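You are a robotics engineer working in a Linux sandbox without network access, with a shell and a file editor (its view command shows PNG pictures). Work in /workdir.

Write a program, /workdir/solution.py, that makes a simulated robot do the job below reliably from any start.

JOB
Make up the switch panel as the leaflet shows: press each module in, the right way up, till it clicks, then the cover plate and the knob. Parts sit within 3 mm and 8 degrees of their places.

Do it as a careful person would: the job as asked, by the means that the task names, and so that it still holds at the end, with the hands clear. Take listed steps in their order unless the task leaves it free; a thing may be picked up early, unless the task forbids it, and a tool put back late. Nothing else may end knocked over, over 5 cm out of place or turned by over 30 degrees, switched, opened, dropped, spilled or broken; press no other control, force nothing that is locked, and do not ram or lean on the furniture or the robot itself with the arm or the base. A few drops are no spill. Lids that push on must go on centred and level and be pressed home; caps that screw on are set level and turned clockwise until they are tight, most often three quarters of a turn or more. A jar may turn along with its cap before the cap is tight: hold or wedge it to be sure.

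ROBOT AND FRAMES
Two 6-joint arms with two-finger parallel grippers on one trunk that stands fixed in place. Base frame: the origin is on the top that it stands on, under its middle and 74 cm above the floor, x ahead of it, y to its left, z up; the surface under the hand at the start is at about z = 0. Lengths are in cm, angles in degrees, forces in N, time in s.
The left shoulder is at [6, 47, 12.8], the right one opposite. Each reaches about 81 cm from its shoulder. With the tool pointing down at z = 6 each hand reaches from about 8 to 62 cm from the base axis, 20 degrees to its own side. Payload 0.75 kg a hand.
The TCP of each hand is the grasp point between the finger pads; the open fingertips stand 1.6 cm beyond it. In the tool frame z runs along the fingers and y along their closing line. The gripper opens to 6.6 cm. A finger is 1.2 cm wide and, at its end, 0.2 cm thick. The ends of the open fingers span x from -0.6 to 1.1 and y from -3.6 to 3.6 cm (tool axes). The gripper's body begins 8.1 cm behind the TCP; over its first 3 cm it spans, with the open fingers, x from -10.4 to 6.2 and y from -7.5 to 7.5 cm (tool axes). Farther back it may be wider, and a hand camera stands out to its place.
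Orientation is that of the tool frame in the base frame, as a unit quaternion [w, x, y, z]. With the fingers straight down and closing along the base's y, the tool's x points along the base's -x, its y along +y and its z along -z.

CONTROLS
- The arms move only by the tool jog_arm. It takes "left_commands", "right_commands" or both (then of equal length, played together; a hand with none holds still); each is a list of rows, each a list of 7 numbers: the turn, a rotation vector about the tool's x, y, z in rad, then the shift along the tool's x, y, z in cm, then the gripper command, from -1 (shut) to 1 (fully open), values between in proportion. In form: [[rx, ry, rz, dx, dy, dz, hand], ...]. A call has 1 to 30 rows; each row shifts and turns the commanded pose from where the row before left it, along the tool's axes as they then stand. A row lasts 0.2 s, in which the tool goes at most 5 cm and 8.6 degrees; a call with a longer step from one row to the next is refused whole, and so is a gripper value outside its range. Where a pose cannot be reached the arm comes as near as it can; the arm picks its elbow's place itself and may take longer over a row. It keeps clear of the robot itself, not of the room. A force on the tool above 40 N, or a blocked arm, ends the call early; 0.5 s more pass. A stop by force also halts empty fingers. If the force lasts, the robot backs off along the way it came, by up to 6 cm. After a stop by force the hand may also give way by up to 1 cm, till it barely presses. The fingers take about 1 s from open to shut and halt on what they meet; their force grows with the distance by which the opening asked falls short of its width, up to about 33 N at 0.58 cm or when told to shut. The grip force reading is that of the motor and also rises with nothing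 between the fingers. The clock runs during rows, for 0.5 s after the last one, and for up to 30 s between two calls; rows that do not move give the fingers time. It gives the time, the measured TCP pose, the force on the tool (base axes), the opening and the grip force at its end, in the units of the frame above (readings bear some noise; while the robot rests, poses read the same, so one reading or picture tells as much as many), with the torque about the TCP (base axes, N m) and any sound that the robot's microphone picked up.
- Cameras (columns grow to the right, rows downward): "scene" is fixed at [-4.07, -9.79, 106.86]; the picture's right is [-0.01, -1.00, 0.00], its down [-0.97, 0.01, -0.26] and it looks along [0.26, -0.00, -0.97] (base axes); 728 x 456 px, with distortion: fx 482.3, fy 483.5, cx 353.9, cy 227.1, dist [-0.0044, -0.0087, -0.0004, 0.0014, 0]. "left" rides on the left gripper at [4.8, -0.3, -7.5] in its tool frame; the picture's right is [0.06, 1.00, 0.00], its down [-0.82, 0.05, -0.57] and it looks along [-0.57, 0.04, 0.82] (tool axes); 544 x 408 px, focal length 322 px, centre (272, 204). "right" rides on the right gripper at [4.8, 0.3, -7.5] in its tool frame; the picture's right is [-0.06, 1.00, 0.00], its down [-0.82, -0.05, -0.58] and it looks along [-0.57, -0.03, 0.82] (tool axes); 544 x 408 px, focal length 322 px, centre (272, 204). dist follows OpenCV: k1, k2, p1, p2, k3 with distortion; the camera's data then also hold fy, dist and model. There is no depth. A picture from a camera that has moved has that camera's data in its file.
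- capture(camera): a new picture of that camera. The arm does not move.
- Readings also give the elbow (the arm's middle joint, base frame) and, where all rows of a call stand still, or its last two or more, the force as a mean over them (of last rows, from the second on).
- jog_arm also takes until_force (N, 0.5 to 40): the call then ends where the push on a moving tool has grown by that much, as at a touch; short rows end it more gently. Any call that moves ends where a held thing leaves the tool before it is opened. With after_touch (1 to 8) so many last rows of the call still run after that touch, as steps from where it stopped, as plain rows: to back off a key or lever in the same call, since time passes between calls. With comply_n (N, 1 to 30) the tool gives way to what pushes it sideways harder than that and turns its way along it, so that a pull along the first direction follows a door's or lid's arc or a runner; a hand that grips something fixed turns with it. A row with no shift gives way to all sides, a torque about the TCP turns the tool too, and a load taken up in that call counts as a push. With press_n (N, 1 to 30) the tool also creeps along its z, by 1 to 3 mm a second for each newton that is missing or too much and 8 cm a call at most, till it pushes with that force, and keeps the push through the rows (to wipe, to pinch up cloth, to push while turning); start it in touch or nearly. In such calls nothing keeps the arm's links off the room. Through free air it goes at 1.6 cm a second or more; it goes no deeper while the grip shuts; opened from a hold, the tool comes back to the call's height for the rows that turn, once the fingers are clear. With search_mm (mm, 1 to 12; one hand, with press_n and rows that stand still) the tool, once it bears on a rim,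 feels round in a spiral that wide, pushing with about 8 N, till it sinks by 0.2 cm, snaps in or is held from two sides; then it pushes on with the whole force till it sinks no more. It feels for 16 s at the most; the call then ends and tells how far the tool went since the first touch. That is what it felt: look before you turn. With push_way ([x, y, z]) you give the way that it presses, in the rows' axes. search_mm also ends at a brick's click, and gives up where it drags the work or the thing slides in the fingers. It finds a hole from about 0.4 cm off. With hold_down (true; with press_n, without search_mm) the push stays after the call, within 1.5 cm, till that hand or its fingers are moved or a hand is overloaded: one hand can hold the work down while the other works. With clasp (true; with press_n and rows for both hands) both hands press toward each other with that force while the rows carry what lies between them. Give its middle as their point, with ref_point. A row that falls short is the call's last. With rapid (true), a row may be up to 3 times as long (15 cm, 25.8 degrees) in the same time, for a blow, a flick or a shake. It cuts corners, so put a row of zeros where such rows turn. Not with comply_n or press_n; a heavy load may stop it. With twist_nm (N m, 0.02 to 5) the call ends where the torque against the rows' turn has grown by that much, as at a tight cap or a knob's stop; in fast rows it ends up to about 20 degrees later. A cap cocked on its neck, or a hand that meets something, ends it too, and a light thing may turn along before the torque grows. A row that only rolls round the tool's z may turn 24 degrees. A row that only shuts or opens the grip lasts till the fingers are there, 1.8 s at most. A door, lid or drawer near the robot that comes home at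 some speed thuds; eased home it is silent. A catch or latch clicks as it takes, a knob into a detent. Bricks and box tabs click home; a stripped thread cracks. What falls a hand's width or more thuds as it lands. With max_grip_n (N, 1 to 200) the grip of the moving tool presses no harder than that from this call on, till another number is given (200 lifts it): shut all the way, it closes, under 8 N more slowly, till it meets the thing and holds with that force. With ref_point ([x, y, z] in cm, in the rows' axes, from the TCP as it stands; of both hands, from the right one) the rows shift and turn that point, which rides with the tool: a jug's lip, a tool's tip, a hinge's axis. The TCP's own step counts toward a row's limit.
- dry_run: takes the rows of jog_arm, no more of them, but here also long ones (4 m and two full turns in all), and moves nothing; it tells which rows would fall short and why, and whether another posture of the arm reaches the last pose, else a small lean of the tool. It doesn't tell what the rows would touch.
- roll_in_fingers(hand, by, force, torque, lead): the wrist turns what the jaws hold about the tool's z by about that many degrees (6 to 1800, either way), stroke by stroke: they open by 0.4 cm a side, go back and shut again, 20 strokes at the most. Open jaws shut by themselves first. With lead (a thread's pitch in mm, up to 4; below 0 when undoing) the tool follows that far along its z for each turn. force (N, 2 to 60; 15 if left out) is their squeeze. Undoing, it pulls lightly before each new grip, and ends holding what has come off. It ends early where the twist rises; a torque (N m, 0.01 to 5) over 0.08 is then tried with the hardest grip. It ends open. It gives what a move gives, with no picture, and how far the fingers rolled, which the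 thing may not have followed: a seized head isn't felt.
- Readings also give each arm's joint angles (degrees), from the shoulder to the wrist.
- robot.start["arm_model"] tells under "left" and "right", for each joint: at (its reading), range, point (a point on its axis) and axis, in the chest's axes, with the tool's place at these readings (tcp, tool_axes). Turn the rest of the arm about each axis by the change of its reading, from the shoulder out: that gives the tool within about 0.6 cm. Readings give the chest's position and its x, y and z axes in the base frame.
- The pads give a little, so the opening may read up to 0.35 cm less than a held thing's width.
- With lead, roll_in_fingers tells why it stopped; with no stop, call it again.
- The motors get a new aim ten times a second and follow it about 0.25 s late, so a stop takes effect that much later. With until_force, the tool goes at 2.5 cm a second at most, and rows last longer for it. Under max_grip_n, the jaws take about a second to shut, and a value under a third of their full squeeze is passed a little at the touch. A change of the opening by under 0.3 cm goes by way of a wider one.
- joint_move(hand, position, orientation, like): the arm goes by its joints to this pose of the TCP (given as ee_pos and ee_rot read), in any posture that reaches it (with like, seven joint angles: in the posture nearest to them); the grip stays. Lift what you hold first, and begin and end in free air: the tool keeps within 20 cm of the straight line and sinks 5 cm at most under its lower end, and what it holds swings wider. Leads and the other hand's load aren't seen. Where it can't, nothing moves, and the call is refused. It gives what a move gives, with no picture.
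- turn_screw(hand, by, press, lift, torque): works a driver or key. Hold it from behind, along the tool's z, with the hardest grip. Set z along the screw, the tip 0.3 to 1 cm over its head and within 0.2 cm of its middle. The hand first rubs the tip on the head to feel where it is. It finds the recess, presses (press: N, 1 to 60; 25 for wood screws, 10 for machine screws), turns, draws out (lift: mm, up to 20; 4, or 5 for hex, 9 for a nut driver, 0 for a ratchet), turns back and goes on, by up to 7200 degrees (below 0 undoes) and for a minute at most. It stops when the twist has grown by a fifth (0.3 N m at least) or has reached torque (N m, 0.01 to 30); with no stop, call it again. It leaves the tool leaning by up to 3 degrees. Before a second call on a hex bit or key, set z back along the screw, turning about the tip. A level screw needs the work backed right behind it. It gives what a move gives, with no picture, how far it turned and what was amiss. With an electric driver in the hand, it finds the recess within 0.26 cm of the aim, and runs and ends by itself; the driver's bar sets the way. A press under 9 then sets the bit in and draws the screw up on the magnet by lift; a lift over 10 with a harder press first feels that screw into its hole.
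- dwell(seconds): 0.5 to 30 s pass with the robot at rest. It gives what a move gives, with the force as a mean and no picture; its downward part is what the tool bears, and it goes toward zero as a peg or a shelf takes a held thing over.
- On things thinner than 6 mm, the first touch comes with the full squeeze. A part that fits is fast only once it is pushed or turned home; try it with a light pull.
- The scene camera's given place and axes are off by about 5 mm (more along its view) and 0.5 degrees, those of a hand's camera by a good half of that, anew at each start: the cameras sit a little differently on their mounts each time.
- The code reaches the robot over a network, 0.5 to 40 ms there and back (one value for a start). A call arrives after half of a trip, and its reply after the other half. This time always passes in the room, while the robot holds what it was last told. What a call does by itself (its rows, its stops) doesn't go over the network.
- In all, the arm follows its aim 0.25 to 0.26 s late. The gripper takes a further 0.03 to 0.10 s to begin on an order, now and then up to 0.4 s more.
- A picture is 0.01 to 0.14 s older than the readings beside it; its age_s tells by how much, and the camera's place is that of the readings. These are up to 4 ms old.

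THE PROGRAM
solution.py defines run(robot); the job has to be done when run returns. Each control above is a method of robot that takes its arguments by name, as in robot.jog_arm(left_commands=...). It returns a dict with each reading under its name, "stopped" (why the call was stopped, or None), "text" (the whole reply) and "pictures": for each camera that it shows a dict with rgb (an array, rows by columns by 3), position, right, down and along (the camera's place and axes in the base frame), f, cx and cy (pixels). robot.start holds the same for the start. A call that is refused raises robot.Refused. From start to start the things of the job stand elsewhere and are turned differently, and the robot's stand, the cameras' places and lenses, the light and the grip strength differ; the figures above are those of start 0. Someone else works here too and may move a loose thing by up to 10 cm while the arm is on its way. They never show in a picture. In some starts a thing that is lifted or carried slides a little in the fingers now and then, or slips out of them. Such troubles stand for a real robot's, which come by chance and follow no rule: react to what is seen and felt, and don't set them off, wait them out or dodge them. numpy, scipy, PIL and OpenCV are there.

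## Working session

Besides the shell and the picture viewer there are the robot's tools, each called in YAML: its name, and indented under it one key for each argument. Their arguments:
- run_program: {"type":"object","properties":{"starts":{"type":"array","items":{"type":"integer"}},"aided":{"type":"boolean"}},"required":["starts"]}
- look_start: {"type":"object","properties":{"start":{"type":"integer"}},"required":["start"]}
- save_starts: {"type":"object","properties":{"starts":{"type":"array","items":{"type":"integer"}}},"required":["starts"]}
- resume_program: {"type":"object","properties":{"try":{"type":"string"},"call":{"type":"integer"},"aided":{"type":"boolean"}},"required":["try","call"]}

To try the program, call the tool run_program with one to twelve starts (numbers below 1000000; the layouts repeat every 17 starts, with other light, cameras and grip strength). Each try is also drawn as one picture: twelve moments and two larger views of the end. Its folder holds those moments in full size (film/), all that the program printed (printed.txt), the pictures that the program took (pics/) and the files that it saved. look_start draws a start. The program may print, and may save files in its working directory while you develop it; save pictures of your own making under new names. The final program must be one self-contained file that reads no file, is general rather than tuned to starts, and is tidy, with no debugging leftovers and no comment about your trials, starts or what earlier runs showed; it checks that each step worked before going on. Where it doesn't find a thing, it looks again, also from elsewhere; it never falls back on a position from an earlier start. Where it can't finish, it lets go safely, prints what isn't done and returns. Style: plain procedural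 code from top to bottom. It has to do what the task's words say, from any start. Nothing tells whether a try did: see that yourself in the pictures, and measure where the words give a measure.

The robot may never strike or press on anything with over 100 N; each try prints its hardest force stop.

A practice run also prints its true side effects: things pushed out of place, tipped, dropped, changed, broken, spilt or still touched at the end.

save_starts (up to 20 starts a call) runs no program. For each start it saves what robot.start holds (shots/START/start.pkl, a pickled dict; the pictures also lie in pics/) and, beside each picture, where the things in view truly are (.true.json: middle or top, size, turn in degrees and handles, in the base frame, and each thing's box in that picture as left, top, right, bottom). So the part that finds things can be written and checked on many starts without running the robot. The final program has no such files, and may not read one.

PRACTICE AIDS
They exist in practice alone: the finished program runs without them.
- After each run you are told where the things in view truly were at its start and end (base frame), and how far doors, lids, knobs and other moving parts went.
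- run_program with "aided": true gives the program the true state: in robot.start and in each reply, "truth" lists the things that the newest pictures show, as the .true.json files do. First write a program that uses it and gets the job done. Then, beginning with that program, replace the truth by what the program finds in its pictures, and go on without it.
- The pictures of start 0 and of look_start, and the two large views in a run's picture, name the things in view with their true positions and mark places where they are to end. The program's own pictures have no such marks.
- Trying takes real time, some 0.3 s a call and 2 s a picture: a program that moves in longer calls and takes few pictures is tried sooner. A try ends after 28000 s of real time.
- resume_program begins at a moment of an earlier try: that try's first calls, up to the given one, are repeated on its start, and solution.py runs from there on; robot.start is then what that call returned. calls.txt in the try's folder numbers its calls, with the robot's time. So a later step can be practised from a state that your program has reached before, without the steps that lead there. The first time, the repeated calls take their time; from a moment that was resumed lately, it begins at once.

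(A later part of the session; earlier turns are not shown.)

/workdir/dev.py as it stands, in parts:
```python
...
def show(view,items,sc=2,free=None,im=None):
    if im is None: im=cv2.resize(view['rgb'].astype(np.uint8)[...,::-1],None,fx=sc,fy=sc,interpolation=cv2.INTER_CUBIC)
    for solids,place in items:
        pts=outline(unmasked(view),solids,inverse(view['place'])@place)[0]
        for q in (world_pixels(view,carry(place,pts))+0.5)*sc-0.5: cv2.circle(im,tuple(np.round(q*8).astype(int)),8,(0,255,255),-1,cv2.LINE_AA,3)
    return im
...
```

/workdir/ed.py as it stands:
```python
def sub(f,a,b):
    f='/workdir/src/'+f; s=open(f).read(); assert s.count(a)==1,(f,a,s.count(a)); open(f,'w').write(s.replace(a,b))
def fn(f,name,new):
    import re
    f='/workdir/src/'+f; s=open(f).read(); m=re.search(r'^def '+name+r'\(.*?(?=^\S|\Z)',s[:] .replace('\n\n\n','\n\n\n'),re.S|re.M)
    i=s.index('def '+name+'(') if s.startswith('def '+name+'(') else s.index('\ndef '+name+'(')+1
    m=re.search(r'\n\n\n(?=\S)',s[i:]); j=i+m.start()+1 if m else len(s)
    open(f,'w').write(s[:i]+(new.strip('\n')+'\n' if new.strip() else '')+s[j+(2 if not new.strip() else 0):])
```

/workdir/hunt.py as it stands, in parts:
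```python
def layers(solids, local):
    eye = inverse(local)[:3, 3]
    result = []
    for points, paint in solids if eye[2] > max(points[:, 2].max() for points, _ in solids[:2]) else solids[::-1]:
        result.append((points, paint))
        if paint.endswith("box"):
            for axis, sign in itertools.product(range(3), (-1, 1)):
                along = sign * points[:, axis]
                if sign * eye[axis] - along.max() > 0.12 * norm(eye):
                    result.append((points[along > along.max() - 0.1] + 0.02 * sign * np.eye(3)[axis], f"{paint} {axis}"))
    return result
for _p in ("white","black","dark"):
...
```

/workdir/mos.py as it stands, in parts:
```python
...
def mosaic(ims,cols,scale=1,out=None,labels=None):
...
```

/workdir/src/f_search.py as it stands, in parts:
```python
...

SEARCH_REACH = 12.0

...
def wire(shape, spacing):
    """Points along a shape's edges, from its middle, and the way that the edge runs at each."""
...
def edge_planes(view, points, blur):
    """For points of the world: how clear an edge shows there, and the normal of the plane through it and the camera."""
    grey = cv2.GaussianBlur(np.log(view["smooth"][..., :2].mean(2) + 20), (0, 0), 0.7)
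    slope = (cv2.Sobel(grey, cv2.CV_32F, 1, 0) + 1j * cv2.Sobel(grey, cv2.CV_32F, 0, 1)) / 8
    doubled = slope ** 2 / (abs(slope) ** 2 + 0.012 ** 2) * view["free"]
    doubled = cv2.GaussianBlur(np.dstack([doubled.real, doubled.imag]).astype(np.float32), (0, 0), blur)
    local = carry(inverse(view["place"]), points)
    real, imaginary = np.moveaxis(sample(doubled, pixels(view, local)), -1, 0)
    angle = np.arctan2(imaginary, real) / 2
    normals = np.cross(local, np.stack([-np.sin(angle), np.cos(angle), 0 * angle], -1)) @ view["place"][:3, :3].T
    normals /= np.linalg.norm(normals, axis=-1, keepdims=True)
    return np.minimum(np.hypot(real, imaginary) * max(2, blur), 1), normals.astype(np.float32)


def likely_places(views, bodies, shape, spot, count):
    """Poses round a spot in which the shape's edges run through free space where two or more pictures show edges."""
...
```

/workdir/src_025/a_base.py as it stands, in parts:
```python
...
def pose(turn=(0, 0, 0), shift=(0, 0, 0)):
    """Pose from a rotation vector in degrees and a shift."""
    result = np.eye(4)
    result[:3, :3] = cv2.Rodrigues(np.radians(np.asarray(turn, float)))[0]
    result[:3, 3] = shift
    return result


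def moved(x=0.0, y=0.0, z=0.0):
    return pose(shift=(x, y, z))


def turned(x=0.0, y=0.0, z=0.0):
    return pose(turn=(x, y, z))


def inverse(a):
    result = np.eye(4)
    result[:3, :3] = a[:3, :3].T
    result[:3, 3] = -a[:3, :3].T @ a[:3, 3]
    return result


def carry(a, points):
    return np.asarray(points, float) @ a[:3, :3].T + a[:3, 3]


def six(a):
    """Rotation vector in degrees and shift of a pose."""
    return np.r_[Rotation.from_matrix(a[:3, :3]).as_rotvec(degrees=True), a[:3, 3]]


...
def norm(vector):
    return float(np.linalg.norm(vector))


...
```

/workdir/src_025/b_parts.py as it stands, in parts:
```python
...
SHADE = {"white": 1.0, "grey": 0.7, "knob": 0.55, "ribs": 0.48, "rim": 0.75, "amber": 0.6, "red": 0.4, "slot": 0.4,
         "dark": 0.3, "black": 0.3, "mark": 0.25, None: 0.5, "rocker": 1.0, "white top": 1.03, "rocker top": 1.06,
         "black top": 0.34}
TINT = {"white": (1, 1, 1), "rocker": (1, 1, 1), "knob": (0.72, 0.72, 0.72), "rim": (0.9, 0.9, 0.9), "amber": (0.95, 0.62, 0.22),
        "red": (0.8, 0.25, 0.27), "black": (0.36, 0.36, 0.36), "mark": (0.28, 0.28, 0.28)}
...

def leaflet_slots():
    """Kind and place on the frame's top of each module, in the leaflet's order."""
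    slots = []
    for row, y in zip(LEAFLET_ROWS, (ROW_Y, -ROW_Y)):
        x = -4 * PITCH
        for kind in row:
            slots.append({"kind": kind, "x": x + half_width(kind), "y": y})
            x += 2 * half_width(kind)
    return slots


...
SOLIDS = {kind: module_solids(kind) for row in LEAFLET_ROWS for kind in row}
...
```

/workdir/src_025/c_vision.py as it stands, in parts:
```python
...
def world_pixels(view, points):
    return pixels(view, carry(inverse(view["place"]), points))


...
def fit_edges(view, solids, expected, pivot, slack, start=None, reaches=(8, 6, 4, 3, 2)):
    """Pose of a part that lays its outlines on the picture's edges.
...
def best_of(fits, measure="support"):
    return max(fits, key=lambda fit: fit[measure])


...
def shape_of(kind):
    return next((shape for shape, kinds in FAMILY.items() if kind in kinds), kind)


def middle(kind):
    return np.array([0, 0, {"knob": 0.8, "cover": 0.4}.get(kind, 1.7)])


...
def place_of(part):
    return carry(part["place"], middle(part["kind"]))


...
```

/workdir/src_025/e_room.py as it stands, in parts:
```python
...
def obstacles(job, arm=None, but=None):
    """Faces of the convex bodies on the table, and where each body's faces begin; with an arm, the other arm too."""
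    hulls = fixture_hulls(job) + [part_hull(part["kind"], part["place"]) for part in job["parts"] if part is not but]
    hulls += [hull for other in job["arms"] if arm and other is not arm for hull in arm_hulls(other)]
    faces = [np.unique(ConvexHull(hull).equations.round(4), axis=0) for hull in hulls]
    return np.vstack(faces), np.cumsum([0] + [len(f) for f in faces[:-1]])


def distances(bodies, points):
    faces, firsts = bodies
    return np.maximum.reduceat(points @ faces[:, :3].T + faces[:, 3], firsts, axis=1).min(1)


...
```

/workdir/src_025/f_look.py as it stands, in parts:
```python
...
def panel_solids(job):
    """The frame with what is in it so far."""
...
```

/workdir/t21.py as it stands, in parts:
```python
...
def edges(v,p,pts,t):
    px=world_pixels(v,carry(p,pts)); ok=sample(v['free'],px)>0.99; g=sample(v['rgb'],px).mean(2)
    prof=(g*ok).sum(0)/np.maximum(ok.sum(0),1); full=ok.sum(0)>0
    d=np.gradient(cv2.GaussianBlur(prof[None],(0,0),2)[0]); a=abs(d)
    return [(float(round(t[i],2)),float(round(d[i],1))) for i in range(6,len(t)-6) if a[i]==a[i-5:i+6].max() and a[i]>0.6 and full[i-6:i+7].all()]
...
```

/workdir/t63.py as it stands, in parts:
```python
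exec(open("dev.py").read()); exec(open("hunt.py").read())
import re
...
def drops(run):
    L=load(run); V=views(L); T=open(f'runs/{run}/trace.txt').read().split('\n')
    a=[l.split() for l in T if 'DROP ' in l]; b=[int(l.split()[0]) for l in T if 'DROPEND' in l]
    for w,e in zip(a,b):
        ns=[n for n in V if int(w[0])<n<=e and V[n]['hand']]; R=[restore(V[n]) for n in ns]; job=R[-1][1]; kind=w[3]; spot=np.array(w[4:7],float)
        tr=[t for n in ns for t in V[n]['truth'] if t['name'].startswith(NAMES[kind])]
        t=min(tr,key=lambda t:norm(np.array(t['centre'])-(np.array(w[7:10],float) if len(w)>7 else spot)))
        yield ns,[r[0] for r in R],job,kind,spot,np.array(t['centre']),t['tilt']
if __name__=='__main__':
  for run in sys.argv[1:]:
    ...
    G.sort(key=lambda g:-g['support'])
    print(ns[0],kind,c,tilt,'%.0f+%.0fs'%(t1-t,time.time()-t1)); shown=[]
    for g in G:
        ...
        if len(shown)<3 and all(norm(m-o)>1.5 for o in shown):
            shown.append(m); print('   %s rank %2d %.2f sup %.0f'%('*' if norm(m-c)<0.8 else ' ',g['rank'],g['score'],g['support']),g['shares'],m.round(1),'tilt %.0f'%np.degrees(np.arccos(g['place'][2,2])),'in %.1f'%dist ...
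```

View /workdir/v/a.png

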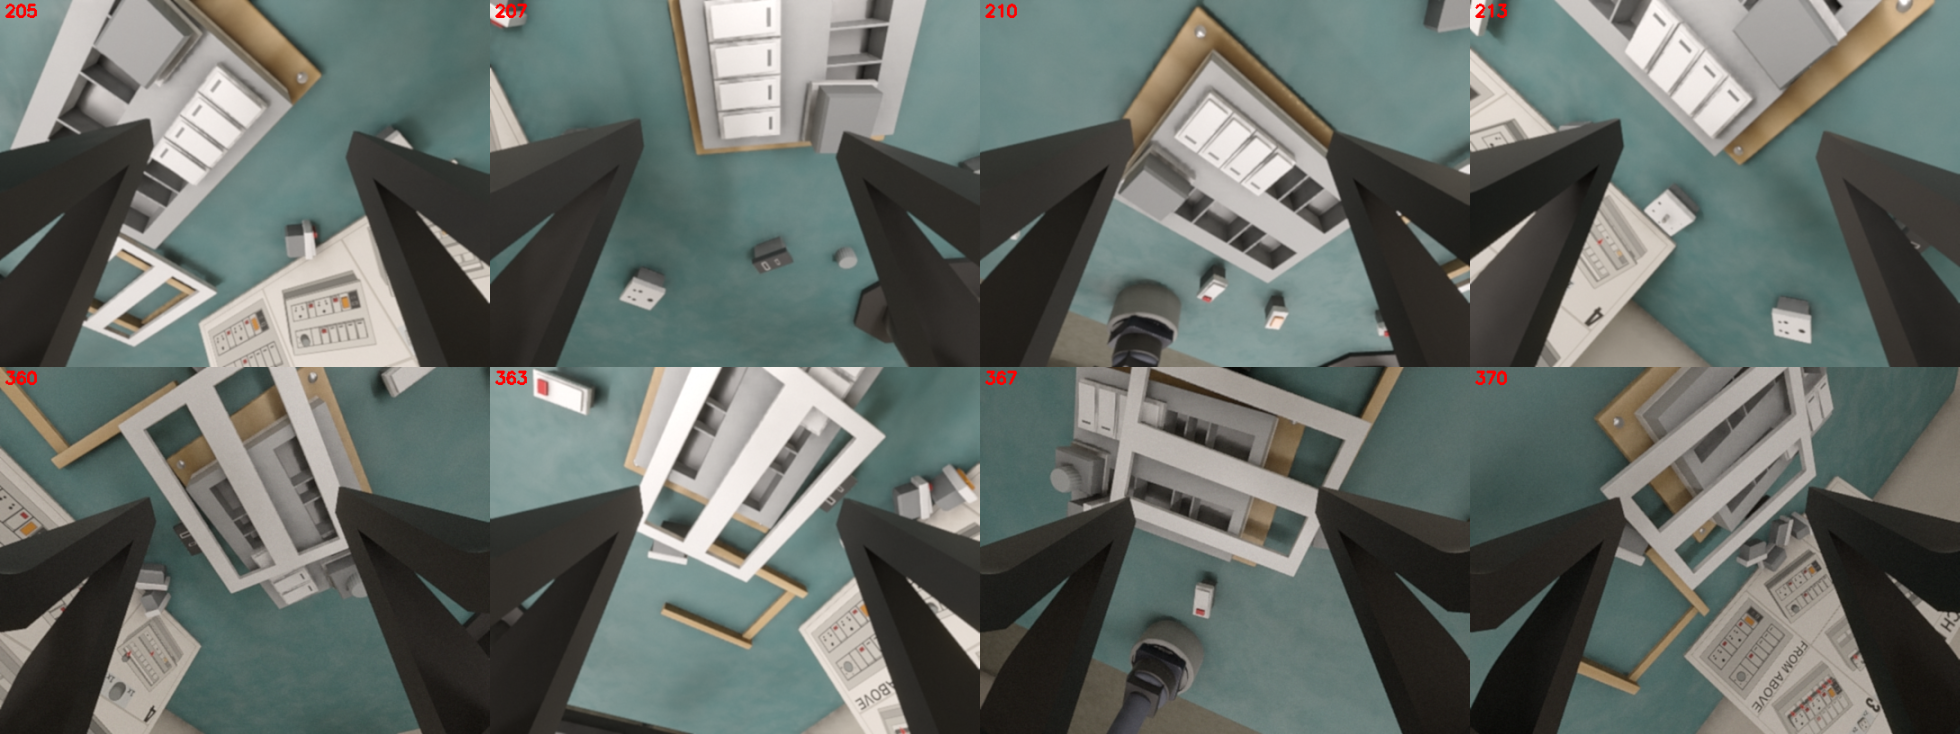

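```bash
cd /workdir && cat >> src/f_search.py <<'EOF'


def fit_views(views, kind, place):
    """A part near this pose that lays its outlines on the edges of several pictures at once."""
    for reaches in ((7, 5), (4, 3), (3, 2), (2, 2)):
        centre, slack = moved(*carry(place, middle(kind))), np.array([1, 1, 1, 0.04, 0.04, 0.04]) * reaches[0]
        fits = [fit_edges(view, faceted(kind, place), place, centre, slack, reaches=reaches) for view in views]
        supports = [max(fit["support"], 0) + 0.01 for fit in fits]
        step = np.average([six(inverse(centre) @ fit["place"] @ inverse(place) @ centre) for fit in fits], 0, supports)
        place = centre @ pose(step[:3], step[3:]) @ inverse(centre) @ place
    shares = [fit["share"] for fit in fits if fit["share"]]
    return {"kind": kind, "place": place, "blur": 0.02, "support": sum(supports), "shares": np.array([fit["share"] for fit in fits]),
            "share": np.mean(shares) if len(shares) > 2 else 0.0}


def aligned(job, view):
    """The view with its camera's place corrected by the panel, if that shows in it."""
    fit = fit_edges(view, panel_solids(job), job["frame"], job["frame"], (0.3, 0.3, 0.5, 0.3, 0.3, 0.2), reaches=(6, 4, 3, 2))
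    return dict(view, place=job["frame"] @ inverse(fit["place"]) @ view["place"]) if fit["share"] > 0.5 else view
EOF
cat > p1.py <<'EOF'
from ed import *
fn('src/c_vision.py','layers','''def layers(solids, local):
    """Solids from the farthest to the nearest, for a part posed in the camera's frame; boxes show their faces too."""
    eye, result = inverse(local)[:3, 3], []
    for points, paint in solids if eye[2] > max(points[:, 2].max() for points, _ in solids[:2]) else solids[::-1]:
        result.append((points, paint))
        for axis, sign in itertools.product(range(3 * paint.endswith("box")), (-1, 1)):
            along = sign * points[:, axis]
            if sign * eye[axis] - along.max() > 0.12 * norm(eye):
                result.append((points[along > along.max() - 0.1] + 0.02 * sign * np.eye(3)[axis], f"{paint} {axis}"))
    return result
''')
sub('src/b_parts.py','''         "black top": 0.34}
''','''         "black top": 0.34, "white box": 1.0, "black box": 0.3, "dark box": 0.45}
SHADE |= {f"{paint} box {axis}": SHADE[paint + " box"] + 0.01 * (axis + 1) for paint in ("white", "black", "dark") for axis in range(3)}
''')
sub('src/b_parts.py','''def leaflet_slots():''','''def faceted(kind, place):
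    """A part's solids with the faces of body and plate set off, as they show on any ground."""
    if kind in ("cover", "knob"):
        return SOLIDS[kind]
    return [(points, paint + " box") for points, paint in SOLIDS[kind][:2]]


def leaflet_slots():''')
EOF
python3 p1.py; sed -i 's/^SEARCH_REACH = 12.0/SEARCH_REACH = 9.0/' src/f_search.py
cat > t64.py <<'EOF'
exec(open("t63.py").read().split("if __name__")[0].replace('exec(open("hunt.py").read())',''))
for run in sys.argv[1:]:
   for ns,vs,job,kind,spot,c,tilt in drops(run):
    if norm((spot-c)[:2])>14: continue
    vs=[aligned(job,v) for v in vs]; spot=(spot+c)/2*(1,1,0)+(0,0,4)
    bodies=obstacles(dict(job,parts=[p for p in job['parts'] if p['kind']=='cover'!=kind]))
    t=time.time(); F=likely_places(vs,bodies,shape_of(kind),spot,40); t1=time.time()
    G=sorted([dict(fit_views(vs,kind,p),rank=i) for i,p in enumerate(F)],key=lambda g:-g['support'])
    print(run,ns,kind,spot,c,tilt,'%.0f+%.0fs'%(t1-t,time.time()-t1),[(i,int(np.degrees(np.arccos(p[2,2])))) for i,p in enumerate(F) if norm(carry(p,middle(kind))-c)<1]); shown=[]
    for g in G:
        m=place_of(g)
        if len(shown)<3 and all(norm(m-o)>1.5 for o in shown):
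            shown.append(m); print('   %s rank %2d sup %.0f'%('*' if norm(m-c)<0.8 else ' ',g['rank'],g['support']),g['shares'],m.round(1),'tilt %.0f'%np.degrees(np.arccos(g['place'][2,2])),'in %.1f'%distances(bodies,carry(g['place'],wire(shape_of(kind),0.9)[0]+middle(kind))).min())
EOF
(python3 t64.py 023_start14 > o1.txt 2>&1 &  python3 t64.py 025_start14 > o2.txt 2>&1; wait); cat o1.txt o2.txt
```

```text
Traceback (most recent call last):
  File "/workdir/t64.py", line 8, in <module>
    G=sorted([dict(fit_views(vs,kind,p),rank=i) for i,p in enumerate(F)],key=lambda g:-g['support'])
                   ~~~~~~~~~^^^^^^^^^^^
  File "/workdir/src/f_search.py", line 88, in fit_views
    fits = [fit_edges(view, faceted(kind, place), place, centre, slack, reaches=reaches) for view in views]
                            ^^^^^^^
NameError: name 'faceted' is not defined
Traceback (most recent call last):
  File "/workdir/t64.py", line 8, in <module>
    G=sorted([dict(fit_views(vs,kind,p),rank=i) for i,p in enumerate(F)],key=lambda g:-g['support'])
                   ~~~~~~~~~^^^^^^^^^^^
  File "/workdir/src/f_search.py", line 88, in fit_views
    fits = [fit_edges(view, faceted(kind, place), place, centre, slack, reaches=reaches) for view in views]
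                            ^^^^^^^
NameError: name 'faceted' is not definedTraceback (most recent call last):
  File "/workdir/p1.py", line 2, in <module>
    fn('src/c_vision.py','layers','''def layers(solids, local):
    ~~^^^^^^^^^^^^^^^^^^^^^^^^^^^^^^^^^^^^^^^^^^^^^^^^^^^^^^^^^
        """Solids from the farthest to the nearest, for a part posed in the camera's frame; boxes show their faces too."""
        ^^^^^^^^^^^^^^^^^^^^^^^^^^^^^^^^^^^^^^^^^^^^^^^^^^^^^^^^^^^^^^^^^^^^^^^^^^^^^^^^^^^^^^^^^^^^^^^^^^^^^^^^^^^^^^^^^^
    ...<7 lines>...
        return result
        ^^^^^^^^^^^^^
    ''')
    ^^^^
  File "/workdir/ed.py", line 5, in fn
    f='/workdir/src/'+f; s=open(f).read(); m=re.search(r'^def '+name+r'\(.*?(?=^\S|\Z)',s[:] .replace('\n\n\n','\n\n\n'),re.S|re.M)
                           ~~~~^^^
FileNotFoundError: [Errno 2] No such file or directory: '/workdir/src/src/c_vision.py'
```

```bash
cd /workdir && cat ed.py; sed -i "s#'src/#'#g" p1.py && python3 p1.py && (python3 t64.py 023_start14 > o1.txt 2>&1 &  python3 t64.py 025_start14 > o2.txt 2>&1; wait); cat o1.txt o2.txt
```

```text
def sub(f,a,b):
    f='/workdir/src/'+f; s=open(f).read(); assert s.count(a)==1,(f,a,s.count(a)); open(f,'w').write(s.replace(a,b))
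def fn(f,name,new):
    import re
    f='/workdir/src/'+f; s=open(f).read(); m=re.search(r'^def '+name+r'\(.*?(?=^\S|\Z)',s[:] .replace('\n\n\n','\n\n\n'),re.S|re.M)
    i=s.index('def '+name+'(') if s.startswith('def '+name+'(') else s.index('\ndef '+name+'(')+1
    m=re.search(r'\n\n\n(?=\S)',s[i:]); j=i+m.start()+1 if m else len(s)
    open(f,'w').write(s[:i]+(new.strip('\n')+'\n' if new.strip() else '')+s[j+(2 if not new.strip() else 0):])
023_start14 [207, 210, 213, 216] socket [23.83  5.54  4.  ] [23.6  7.8  7.4] 87 6+2s [(0, 86), (4, 86)]
   * rank  4 sup 72 [0.87 0.87 0.8  0.71] [23.6  7.9  7.3] tilt 88 in -0.1
     rank  9 sup 17 [0.68 0.39 0.36 0.51] [31.4  9.5  6.7] tilt 38 in -1.1
     rank  5 sup 10 [0.58 0.37 0.16 0.33] [30.3  9.7  8.2] tilt 145 in -0.3
023_start14 [229, 232, 235, 238] regulator [19.07  3.79  4.  ] [13.6  5.8  1.9] 151 5+2s []
     rank  0 sup 26 [0.52 0.72 0.52 0.36] [23.6  8.   7.3] tilt 89 in -0.3
     rank 24 sup 13 [0.57 0.46 0.12 0.25] [23.4  2.3  8. ] tilt 92 in 0.4
     rank 28 sup 12 [0.5  0.51 0.11 0.11] [18.8  2.7  7. ] tilt 96 in -0.1
023_start14 [253, 255, 258, 261] blank [24.53  3.94  4.  ] [25.   0.4  6.7] 180 4+2s [(4, 169), (7, 10), (37, 175)]
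   * rank  4 sup 63 [0.73 0.9  0.89 0.84] [25.2  0.5  6.6] tilt 179 in 0.0
     rank  0 sup 53 [0.77 0.67 0.79 0.71] [23.7  7.8  8.5] tilt 90 in 2.2
     rank  9 sup 10 [0.52 0.28 0.31 0.49] [22.2  8.6  8.3] tilt 82 in 1.9
025_start14 [205, 207, 210, 213] socket [28.64 12.51  4.  ] [24.7 12.7  6.7] 180 6+2s []
     rank 15 sup 19 [0.27 0.45 0.44 0.68] [31.2 12.1  6.4] tilt 21 in -1.1
     rank  1 sup 17 [0.45 0.52 0.45 0.23] [31.3 10.   7.3] tilt 167 in -0.2
     rank 21 sup 11 [0.52 0.14 0.49 0.03] [31.5 16.4  7.8] tilt 86 in 0.4
025_start14 [231, 233, 236, 238] knob [24.11 12.69  4.  ] [24.1 12.7  9.1] 0 1+1s []
     rank  4 sup 8 [0.6  0.57 0.06 0.52] [32.8  4.4  7.4] tilt 60 in 0.1
     rank 29 sup 7 [0.53 0.   0.76 0.19] [30.9 11.2  7.9] tilt 75 in 0.4
     rank 25 sup 5 [0.56 0.37 0.64 0.33] [30.9  9.4  7.9] tilt 82 in 0.4
025_start14 [309, 311, 314, 316] socket [20.54 12.34  4.  ] [20.5 10.6  7.4] 87 5+2s [(0, 88), (2, 120)]
   * rank  0 sup 35 [0.57 0.63 0.58 0.5 ] [20.5 10.3  7.2] tilt 89 in -0.2
     rank 17 sup 18 [0.6  0.71 0.27 0.33] [20.5 12.9  6.5] tilt 41 in -1.0
     rank 26 sup 15 [0.44 0.1  0.56 0.43] [24.7 13.3  7.7] tilt 12 in 0.5
025_start14 [334, 337, 340, 343] charger [43.21  1.6   4.  ] [39.6  0.9  1.5] 0 4+2s [(23, 74)]
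     rank  0 sup 32 [0.57 0.67 0.44 0.65] [46.9 -1.9  1.1] tilt 82 in 2.7
     rank  4 sup 29 [0.46 0.58 0.62 0.54] [49.2  4.4  1.2] tilt 84 in 0.5
   * rank 23 sup 14 [0.53 0.59 0.5  0.22] [39.8  1.3  2.1] tilt 71 in 0.8
025_start14 [360, 363, 367, 370] cover [29.25 -2.22  4.  ] [29.4 -2.1  5.9] 6 4+2s [(0, 8)]
   * rank  0 sup 363 [0.93 0.96 0.99 1.  ] [29.6 -2.   5.8] tilt 6 in 0.6
     rank  1 sup 212 [0.71 0.66 0.76 0.75] [29.6 -3.6  5.6] tilt 6 in 0.6
     rank  6 sup 176 [0.7  0.58 0.69 0.69] [29.5 -5.6  5.4] tilt 6 in 0.6
```

```bash
cd /workdir && cat > t66.py <<'EOF'
exec(open("t63.py").read().split("if __name__")[0].replace('exec(open("hunt.py").read())',''))
ims=[]
for run,n0 in (('025_start14',205),('025_start14',309),('023_start14',229)):
   for ns,vs,job,kind,spot,c,tilt in drops(run):
    if ns[0]!=n0: continue
    vs=[aligned(job,v) for v in vs]
    G=[fit_views(vs,kind,moved(*c)@turned(z=a)@turned(y=tilt)@turned(z=r)@moved(*-middle(kind))) for a in range(0,360 if tilt<179 else 1,12) for r in (range(0,90,8) if tilt>179 else (0,90))]
    g=best_of(G); print(n0,g['support'],g['shares'],place_of(g),c,six(g['place']))
    for v in vs:
        im=show(v,[(faceted(kind,g['place']),g['place'])],3); u=((world_pixels(v,c[None])[0])*3).astype(int); im=np.pad(im,((400,400),(400,400),(0,0))); u=np.clip(u,-200,[1800,1400])+400
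        ims.append(np.ascontiguousarray(im[u[1]-200:u[1]+200,u[0]-200:u[0]+200]))
mosaic(ims,4,1,'v/a.png')
EOF
python3 t66.py
```

```text
205 67.78274313519475 [0.74 0.73 0.77 0.74] [24.75 12.78  6.58] [24.7 12.7  6.7] [130.94 122.99  -0.47  24.75  12.8    8.28]
309 77.50518883870285 [0.85 0.86 0.77 0.76] [20.55 10.35  7.27] [20.5 10.6  7.4] [ 66.43  68.1  -68.92  20.5   12.05   7.2 ]
229 45.542323683993416 [0.76 0.73 0.73 0.73] [13.51  5.78  2.05] [13.6  5.8  1.9] [129.14  85.95  22.47  12.76   6.08   3.54]
```

View /workdir/v/a.png

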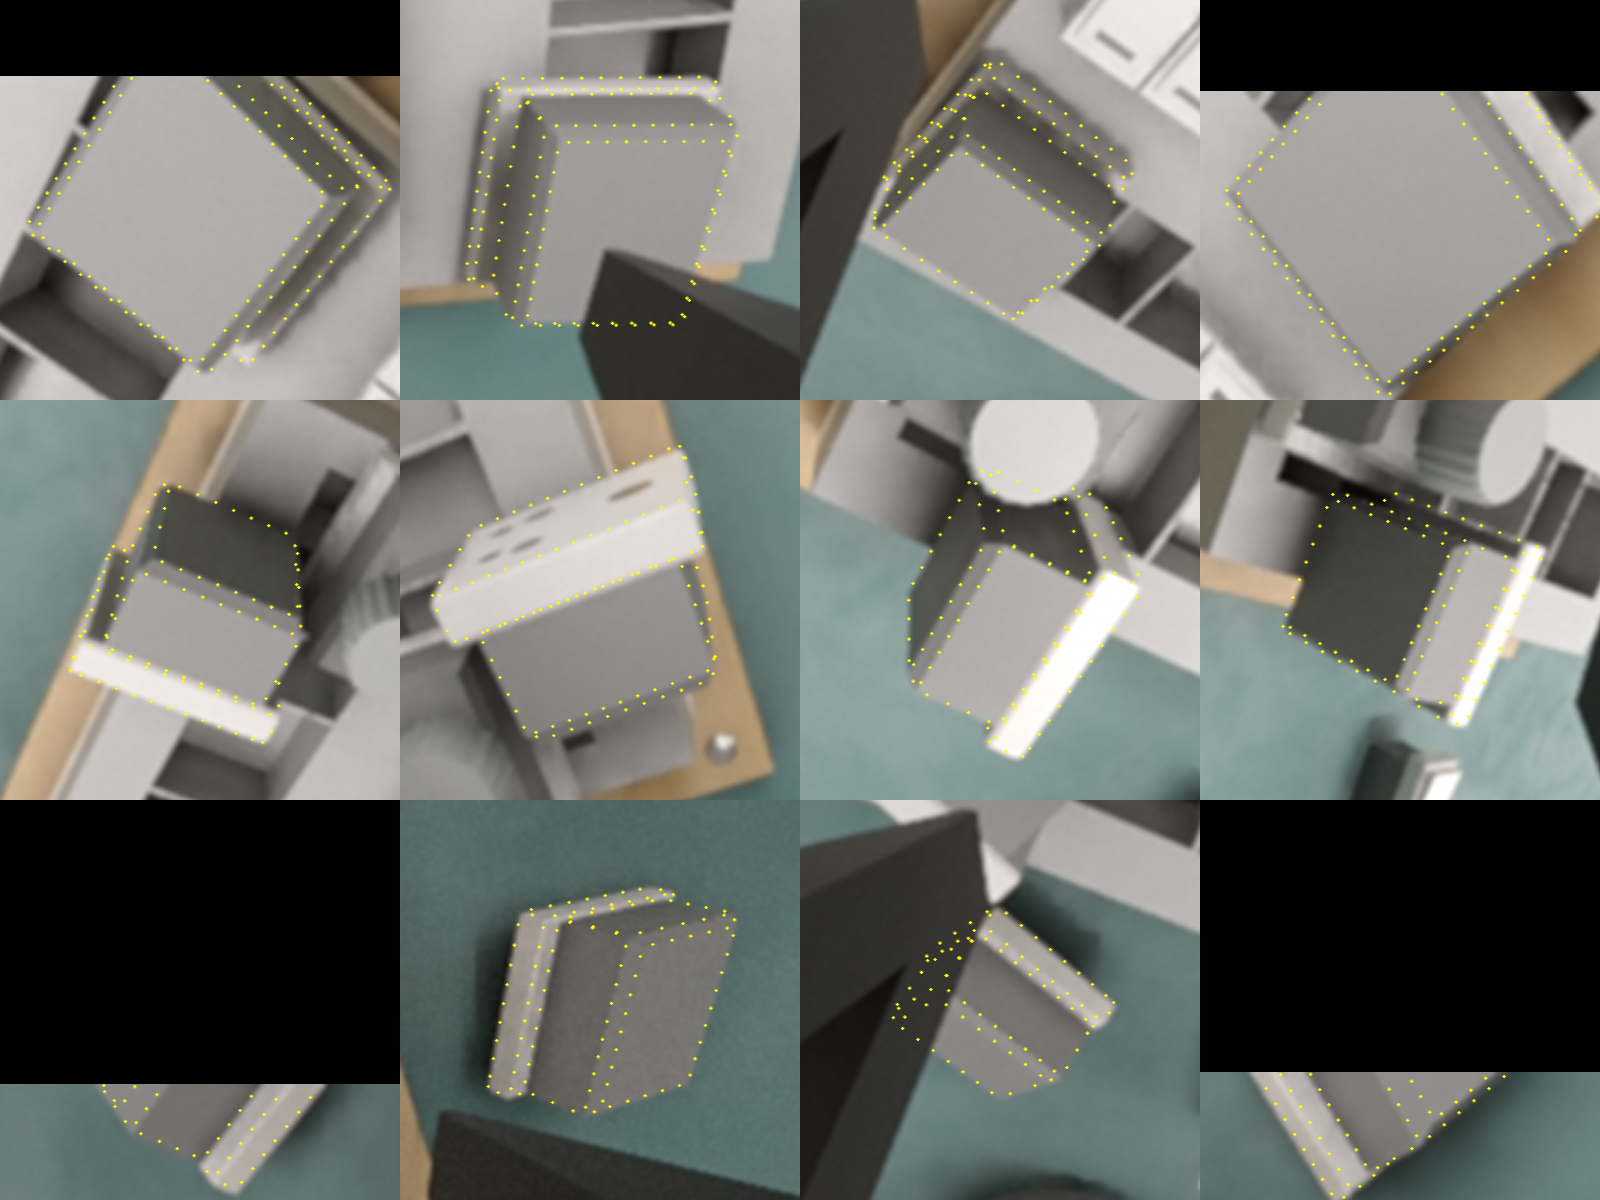

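```bash
cd /workdir && cat > p1.py <<'EOF'
from ed import *
fn('f_search.py','aligned','''def aligned(job, view):
    """The view with its camera's place corrected by the panel, and a map of the pixels that are off the panel's own edges."""
    fit = fit_edges(view, panel_solids(job), job["frame"], job["frame"], (0.3, 0.3, 0.5, 0.3, 0.3, 0.2), reaches=(6, 4, 3, 2))
    view = dict(view, place=job["frame"] @ inverse(fit["place"]) @ view["place"]) if fit["share"] > 0.5 else view
    strange = view["free"].copy()
    for points, _ in panel_solids(job):
        at = np.clip(world_pixels(view, carry(job["frame"], points)), -4000, 4000)
        cv2.polylines(strange, [cv2.convexHull(np.round(at).astype(np.int32))], True, 0, 5)
    return dict(view, strange=strange)
''')
sub('f_search.py','''0.012 ** 2) * view["free"]''','''0.012 ** 2) * view["strange"]''')
EOF
python3 p1.py; sed -i 's/spot,40); t1/spot,200); t1/' t64.py;  (python3 t64.py 023_start14 > o1.txt 2>&1 &  python3 t64.py 025_start14 > o2.txt 2>&1; wait); cat o1.txt o2.txt
```

```text
023_start14 [207, 210, 213, 216] socket [23.83  5.54  4.  ] [23.6  7.8  7.4] 87 9+10s [(0, 86), (17, 86)]
   * rank 17 sup 73 [0.87 0.87 0.81 0.71] [23.6  7.9  7.3] tilt 88 in -0.1
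     rank 21 sup 29 [0.66 0.48 0.66 0.48] [21.9  8.7  7.6] tilt 93 in 0.1
     rank 194 sup 12 [0.47 0.08 0.59 0.3 ] [21.9  8.8  5.6] tilt 61 in -1.9
023_start14 [229, 232, 235, 238] regulator [19.07  3.79  4.  ] [13.6  5.8  1.9] 151 9+10s [(43, 117), (61, 149), (64, 38)]
     rank 77 sup 64 [0.83 0.79 0.74 0.74] [23.6  7.9  7.3] tilt 88 in -0.1
     rank 88 sup 27 [0.76 0.51 0.73 0.51] [22.   8.6  7.4] tilt 92 in -0.0
   * rank 64 sup 20 [0.68 0.64 0.35 0.81] [13.6  5.7  2.6] tilt 34 in 1.1
023_start14 [253, 255, 258, 261] blank [24.53  3.94  4.  ] [25.   0.4  6.7] 180 7+10s [(22, 169), (26, 10), (48, 80), (58, 90)]
   * rank 22 sup 63 [0.73 0.9  0.89 0.84] [25.2  0.5  6.6] tilt 179 in 0.0
     rank  0 sup 53 [0.77 0.67 0.79 0.71] [23.7  7.8  8.5] tilt 90 in 2.2
     rank 59 sup 14 [0.16 0.58 0.51 0.09] [16.1  4.5  1.4] tilt 70 in -0.3
025_start14 [205, 207, 210, 213] socket [28.64 12.51  4.  ] [24.7 12.7  6.7] 180 10+10s [(64, 175), (84, 175), (95, 175)]
   * rank 95 sup 72 [0.75 0.73 0.76 0.84] [24.7 12.8  6.5] tilt 179 in -0.1
     rank 55 sup 12 [0.58 0.05 0.46 0.05] [31.8 16.4  8. ] tilt 84 in 0.3
     rank 146 sup 9 [0.1  0.58 0.3  0.04] [35.4  8.1  5.4] tilt 78 in -1.3
025_start14 [231, 233, 236, 238] knob [24.11 12.69  4.  ] [24.1 12.7  9.1] 0 4+6s []
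     rank 174 sup 7 [0.56 0.23 0.5  0.75] [24.6  4.6  6.3] tilt 48 in -0.3
     rank 88 sup 6 [0.65 0.36 0.56 0.24] [26.2 15.1  5.3] tilt 99 in -0.8
     rank 177 sup 5 [0.67 0.26 0.55 0.38] [23.7  9.   6.3] tilt 119 in -0.2
025_start14 [309, 311, 314, 316] socket [20.54 12.34  4.  ] [20.5 10.6  7.4] 87 10+10s [(0, 88), (2, 38)]
   * rank  0 sup 35 [0.57 0.63 0.58 0.5 ] [20.5 10.3  7.2] tilt 89 in -0.2
     rank 118 sup 33 [0.46 0.47 0.53 0.6 ] [24.9 12.8  6.5] tilt 171 in -0.4
     rank 45 sup 15 [0.32 0.01 0.26 0.77] [24.4 17.3  7.1] tilt 100 in 0.1
025_start14 [334, 337, 340, 343] charger [43.21  1.6   4.  ] [39.6  0.9  1.5] 0 8+9s [(20, 74), (49, 12), (96, 105)]
   * rank 49 sup 38 [0.76 0.81 0.86 1.  ] [39.7  1.1  1.7] tilt 5 in 0.9
     rank  0 sup 32 [0.57 0.67 0.44 0.65] [46.9 -1.9  1.1] tilt 82 in 2.7
     rank  4 sup 29 [0.46 0.58 0.62 0.54] [49.2  4.4  1.2] tilt 84 in 0.5
025_start14 [360, 363, 367, 370] cover [29.25 -2.22  4.  ] [29.4 -2.1  5.9] 6 8+9s [(0, 8)]
   * rank  0 sup 363 [0.93 0.96 0.99 1.  ] [29.6 -2.   5.8] tilt 6 in 0.6
     rank  2 sup 212 [0.71 0.66 0.76 0.75] [29.6 -3.6  5.6] tilt 6 in 0.6
     rank  6 sup 174 [0.57 0.72 0.64 0.7 ] [29.8  1.6  6.2] tilt 6 in 0.6
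```

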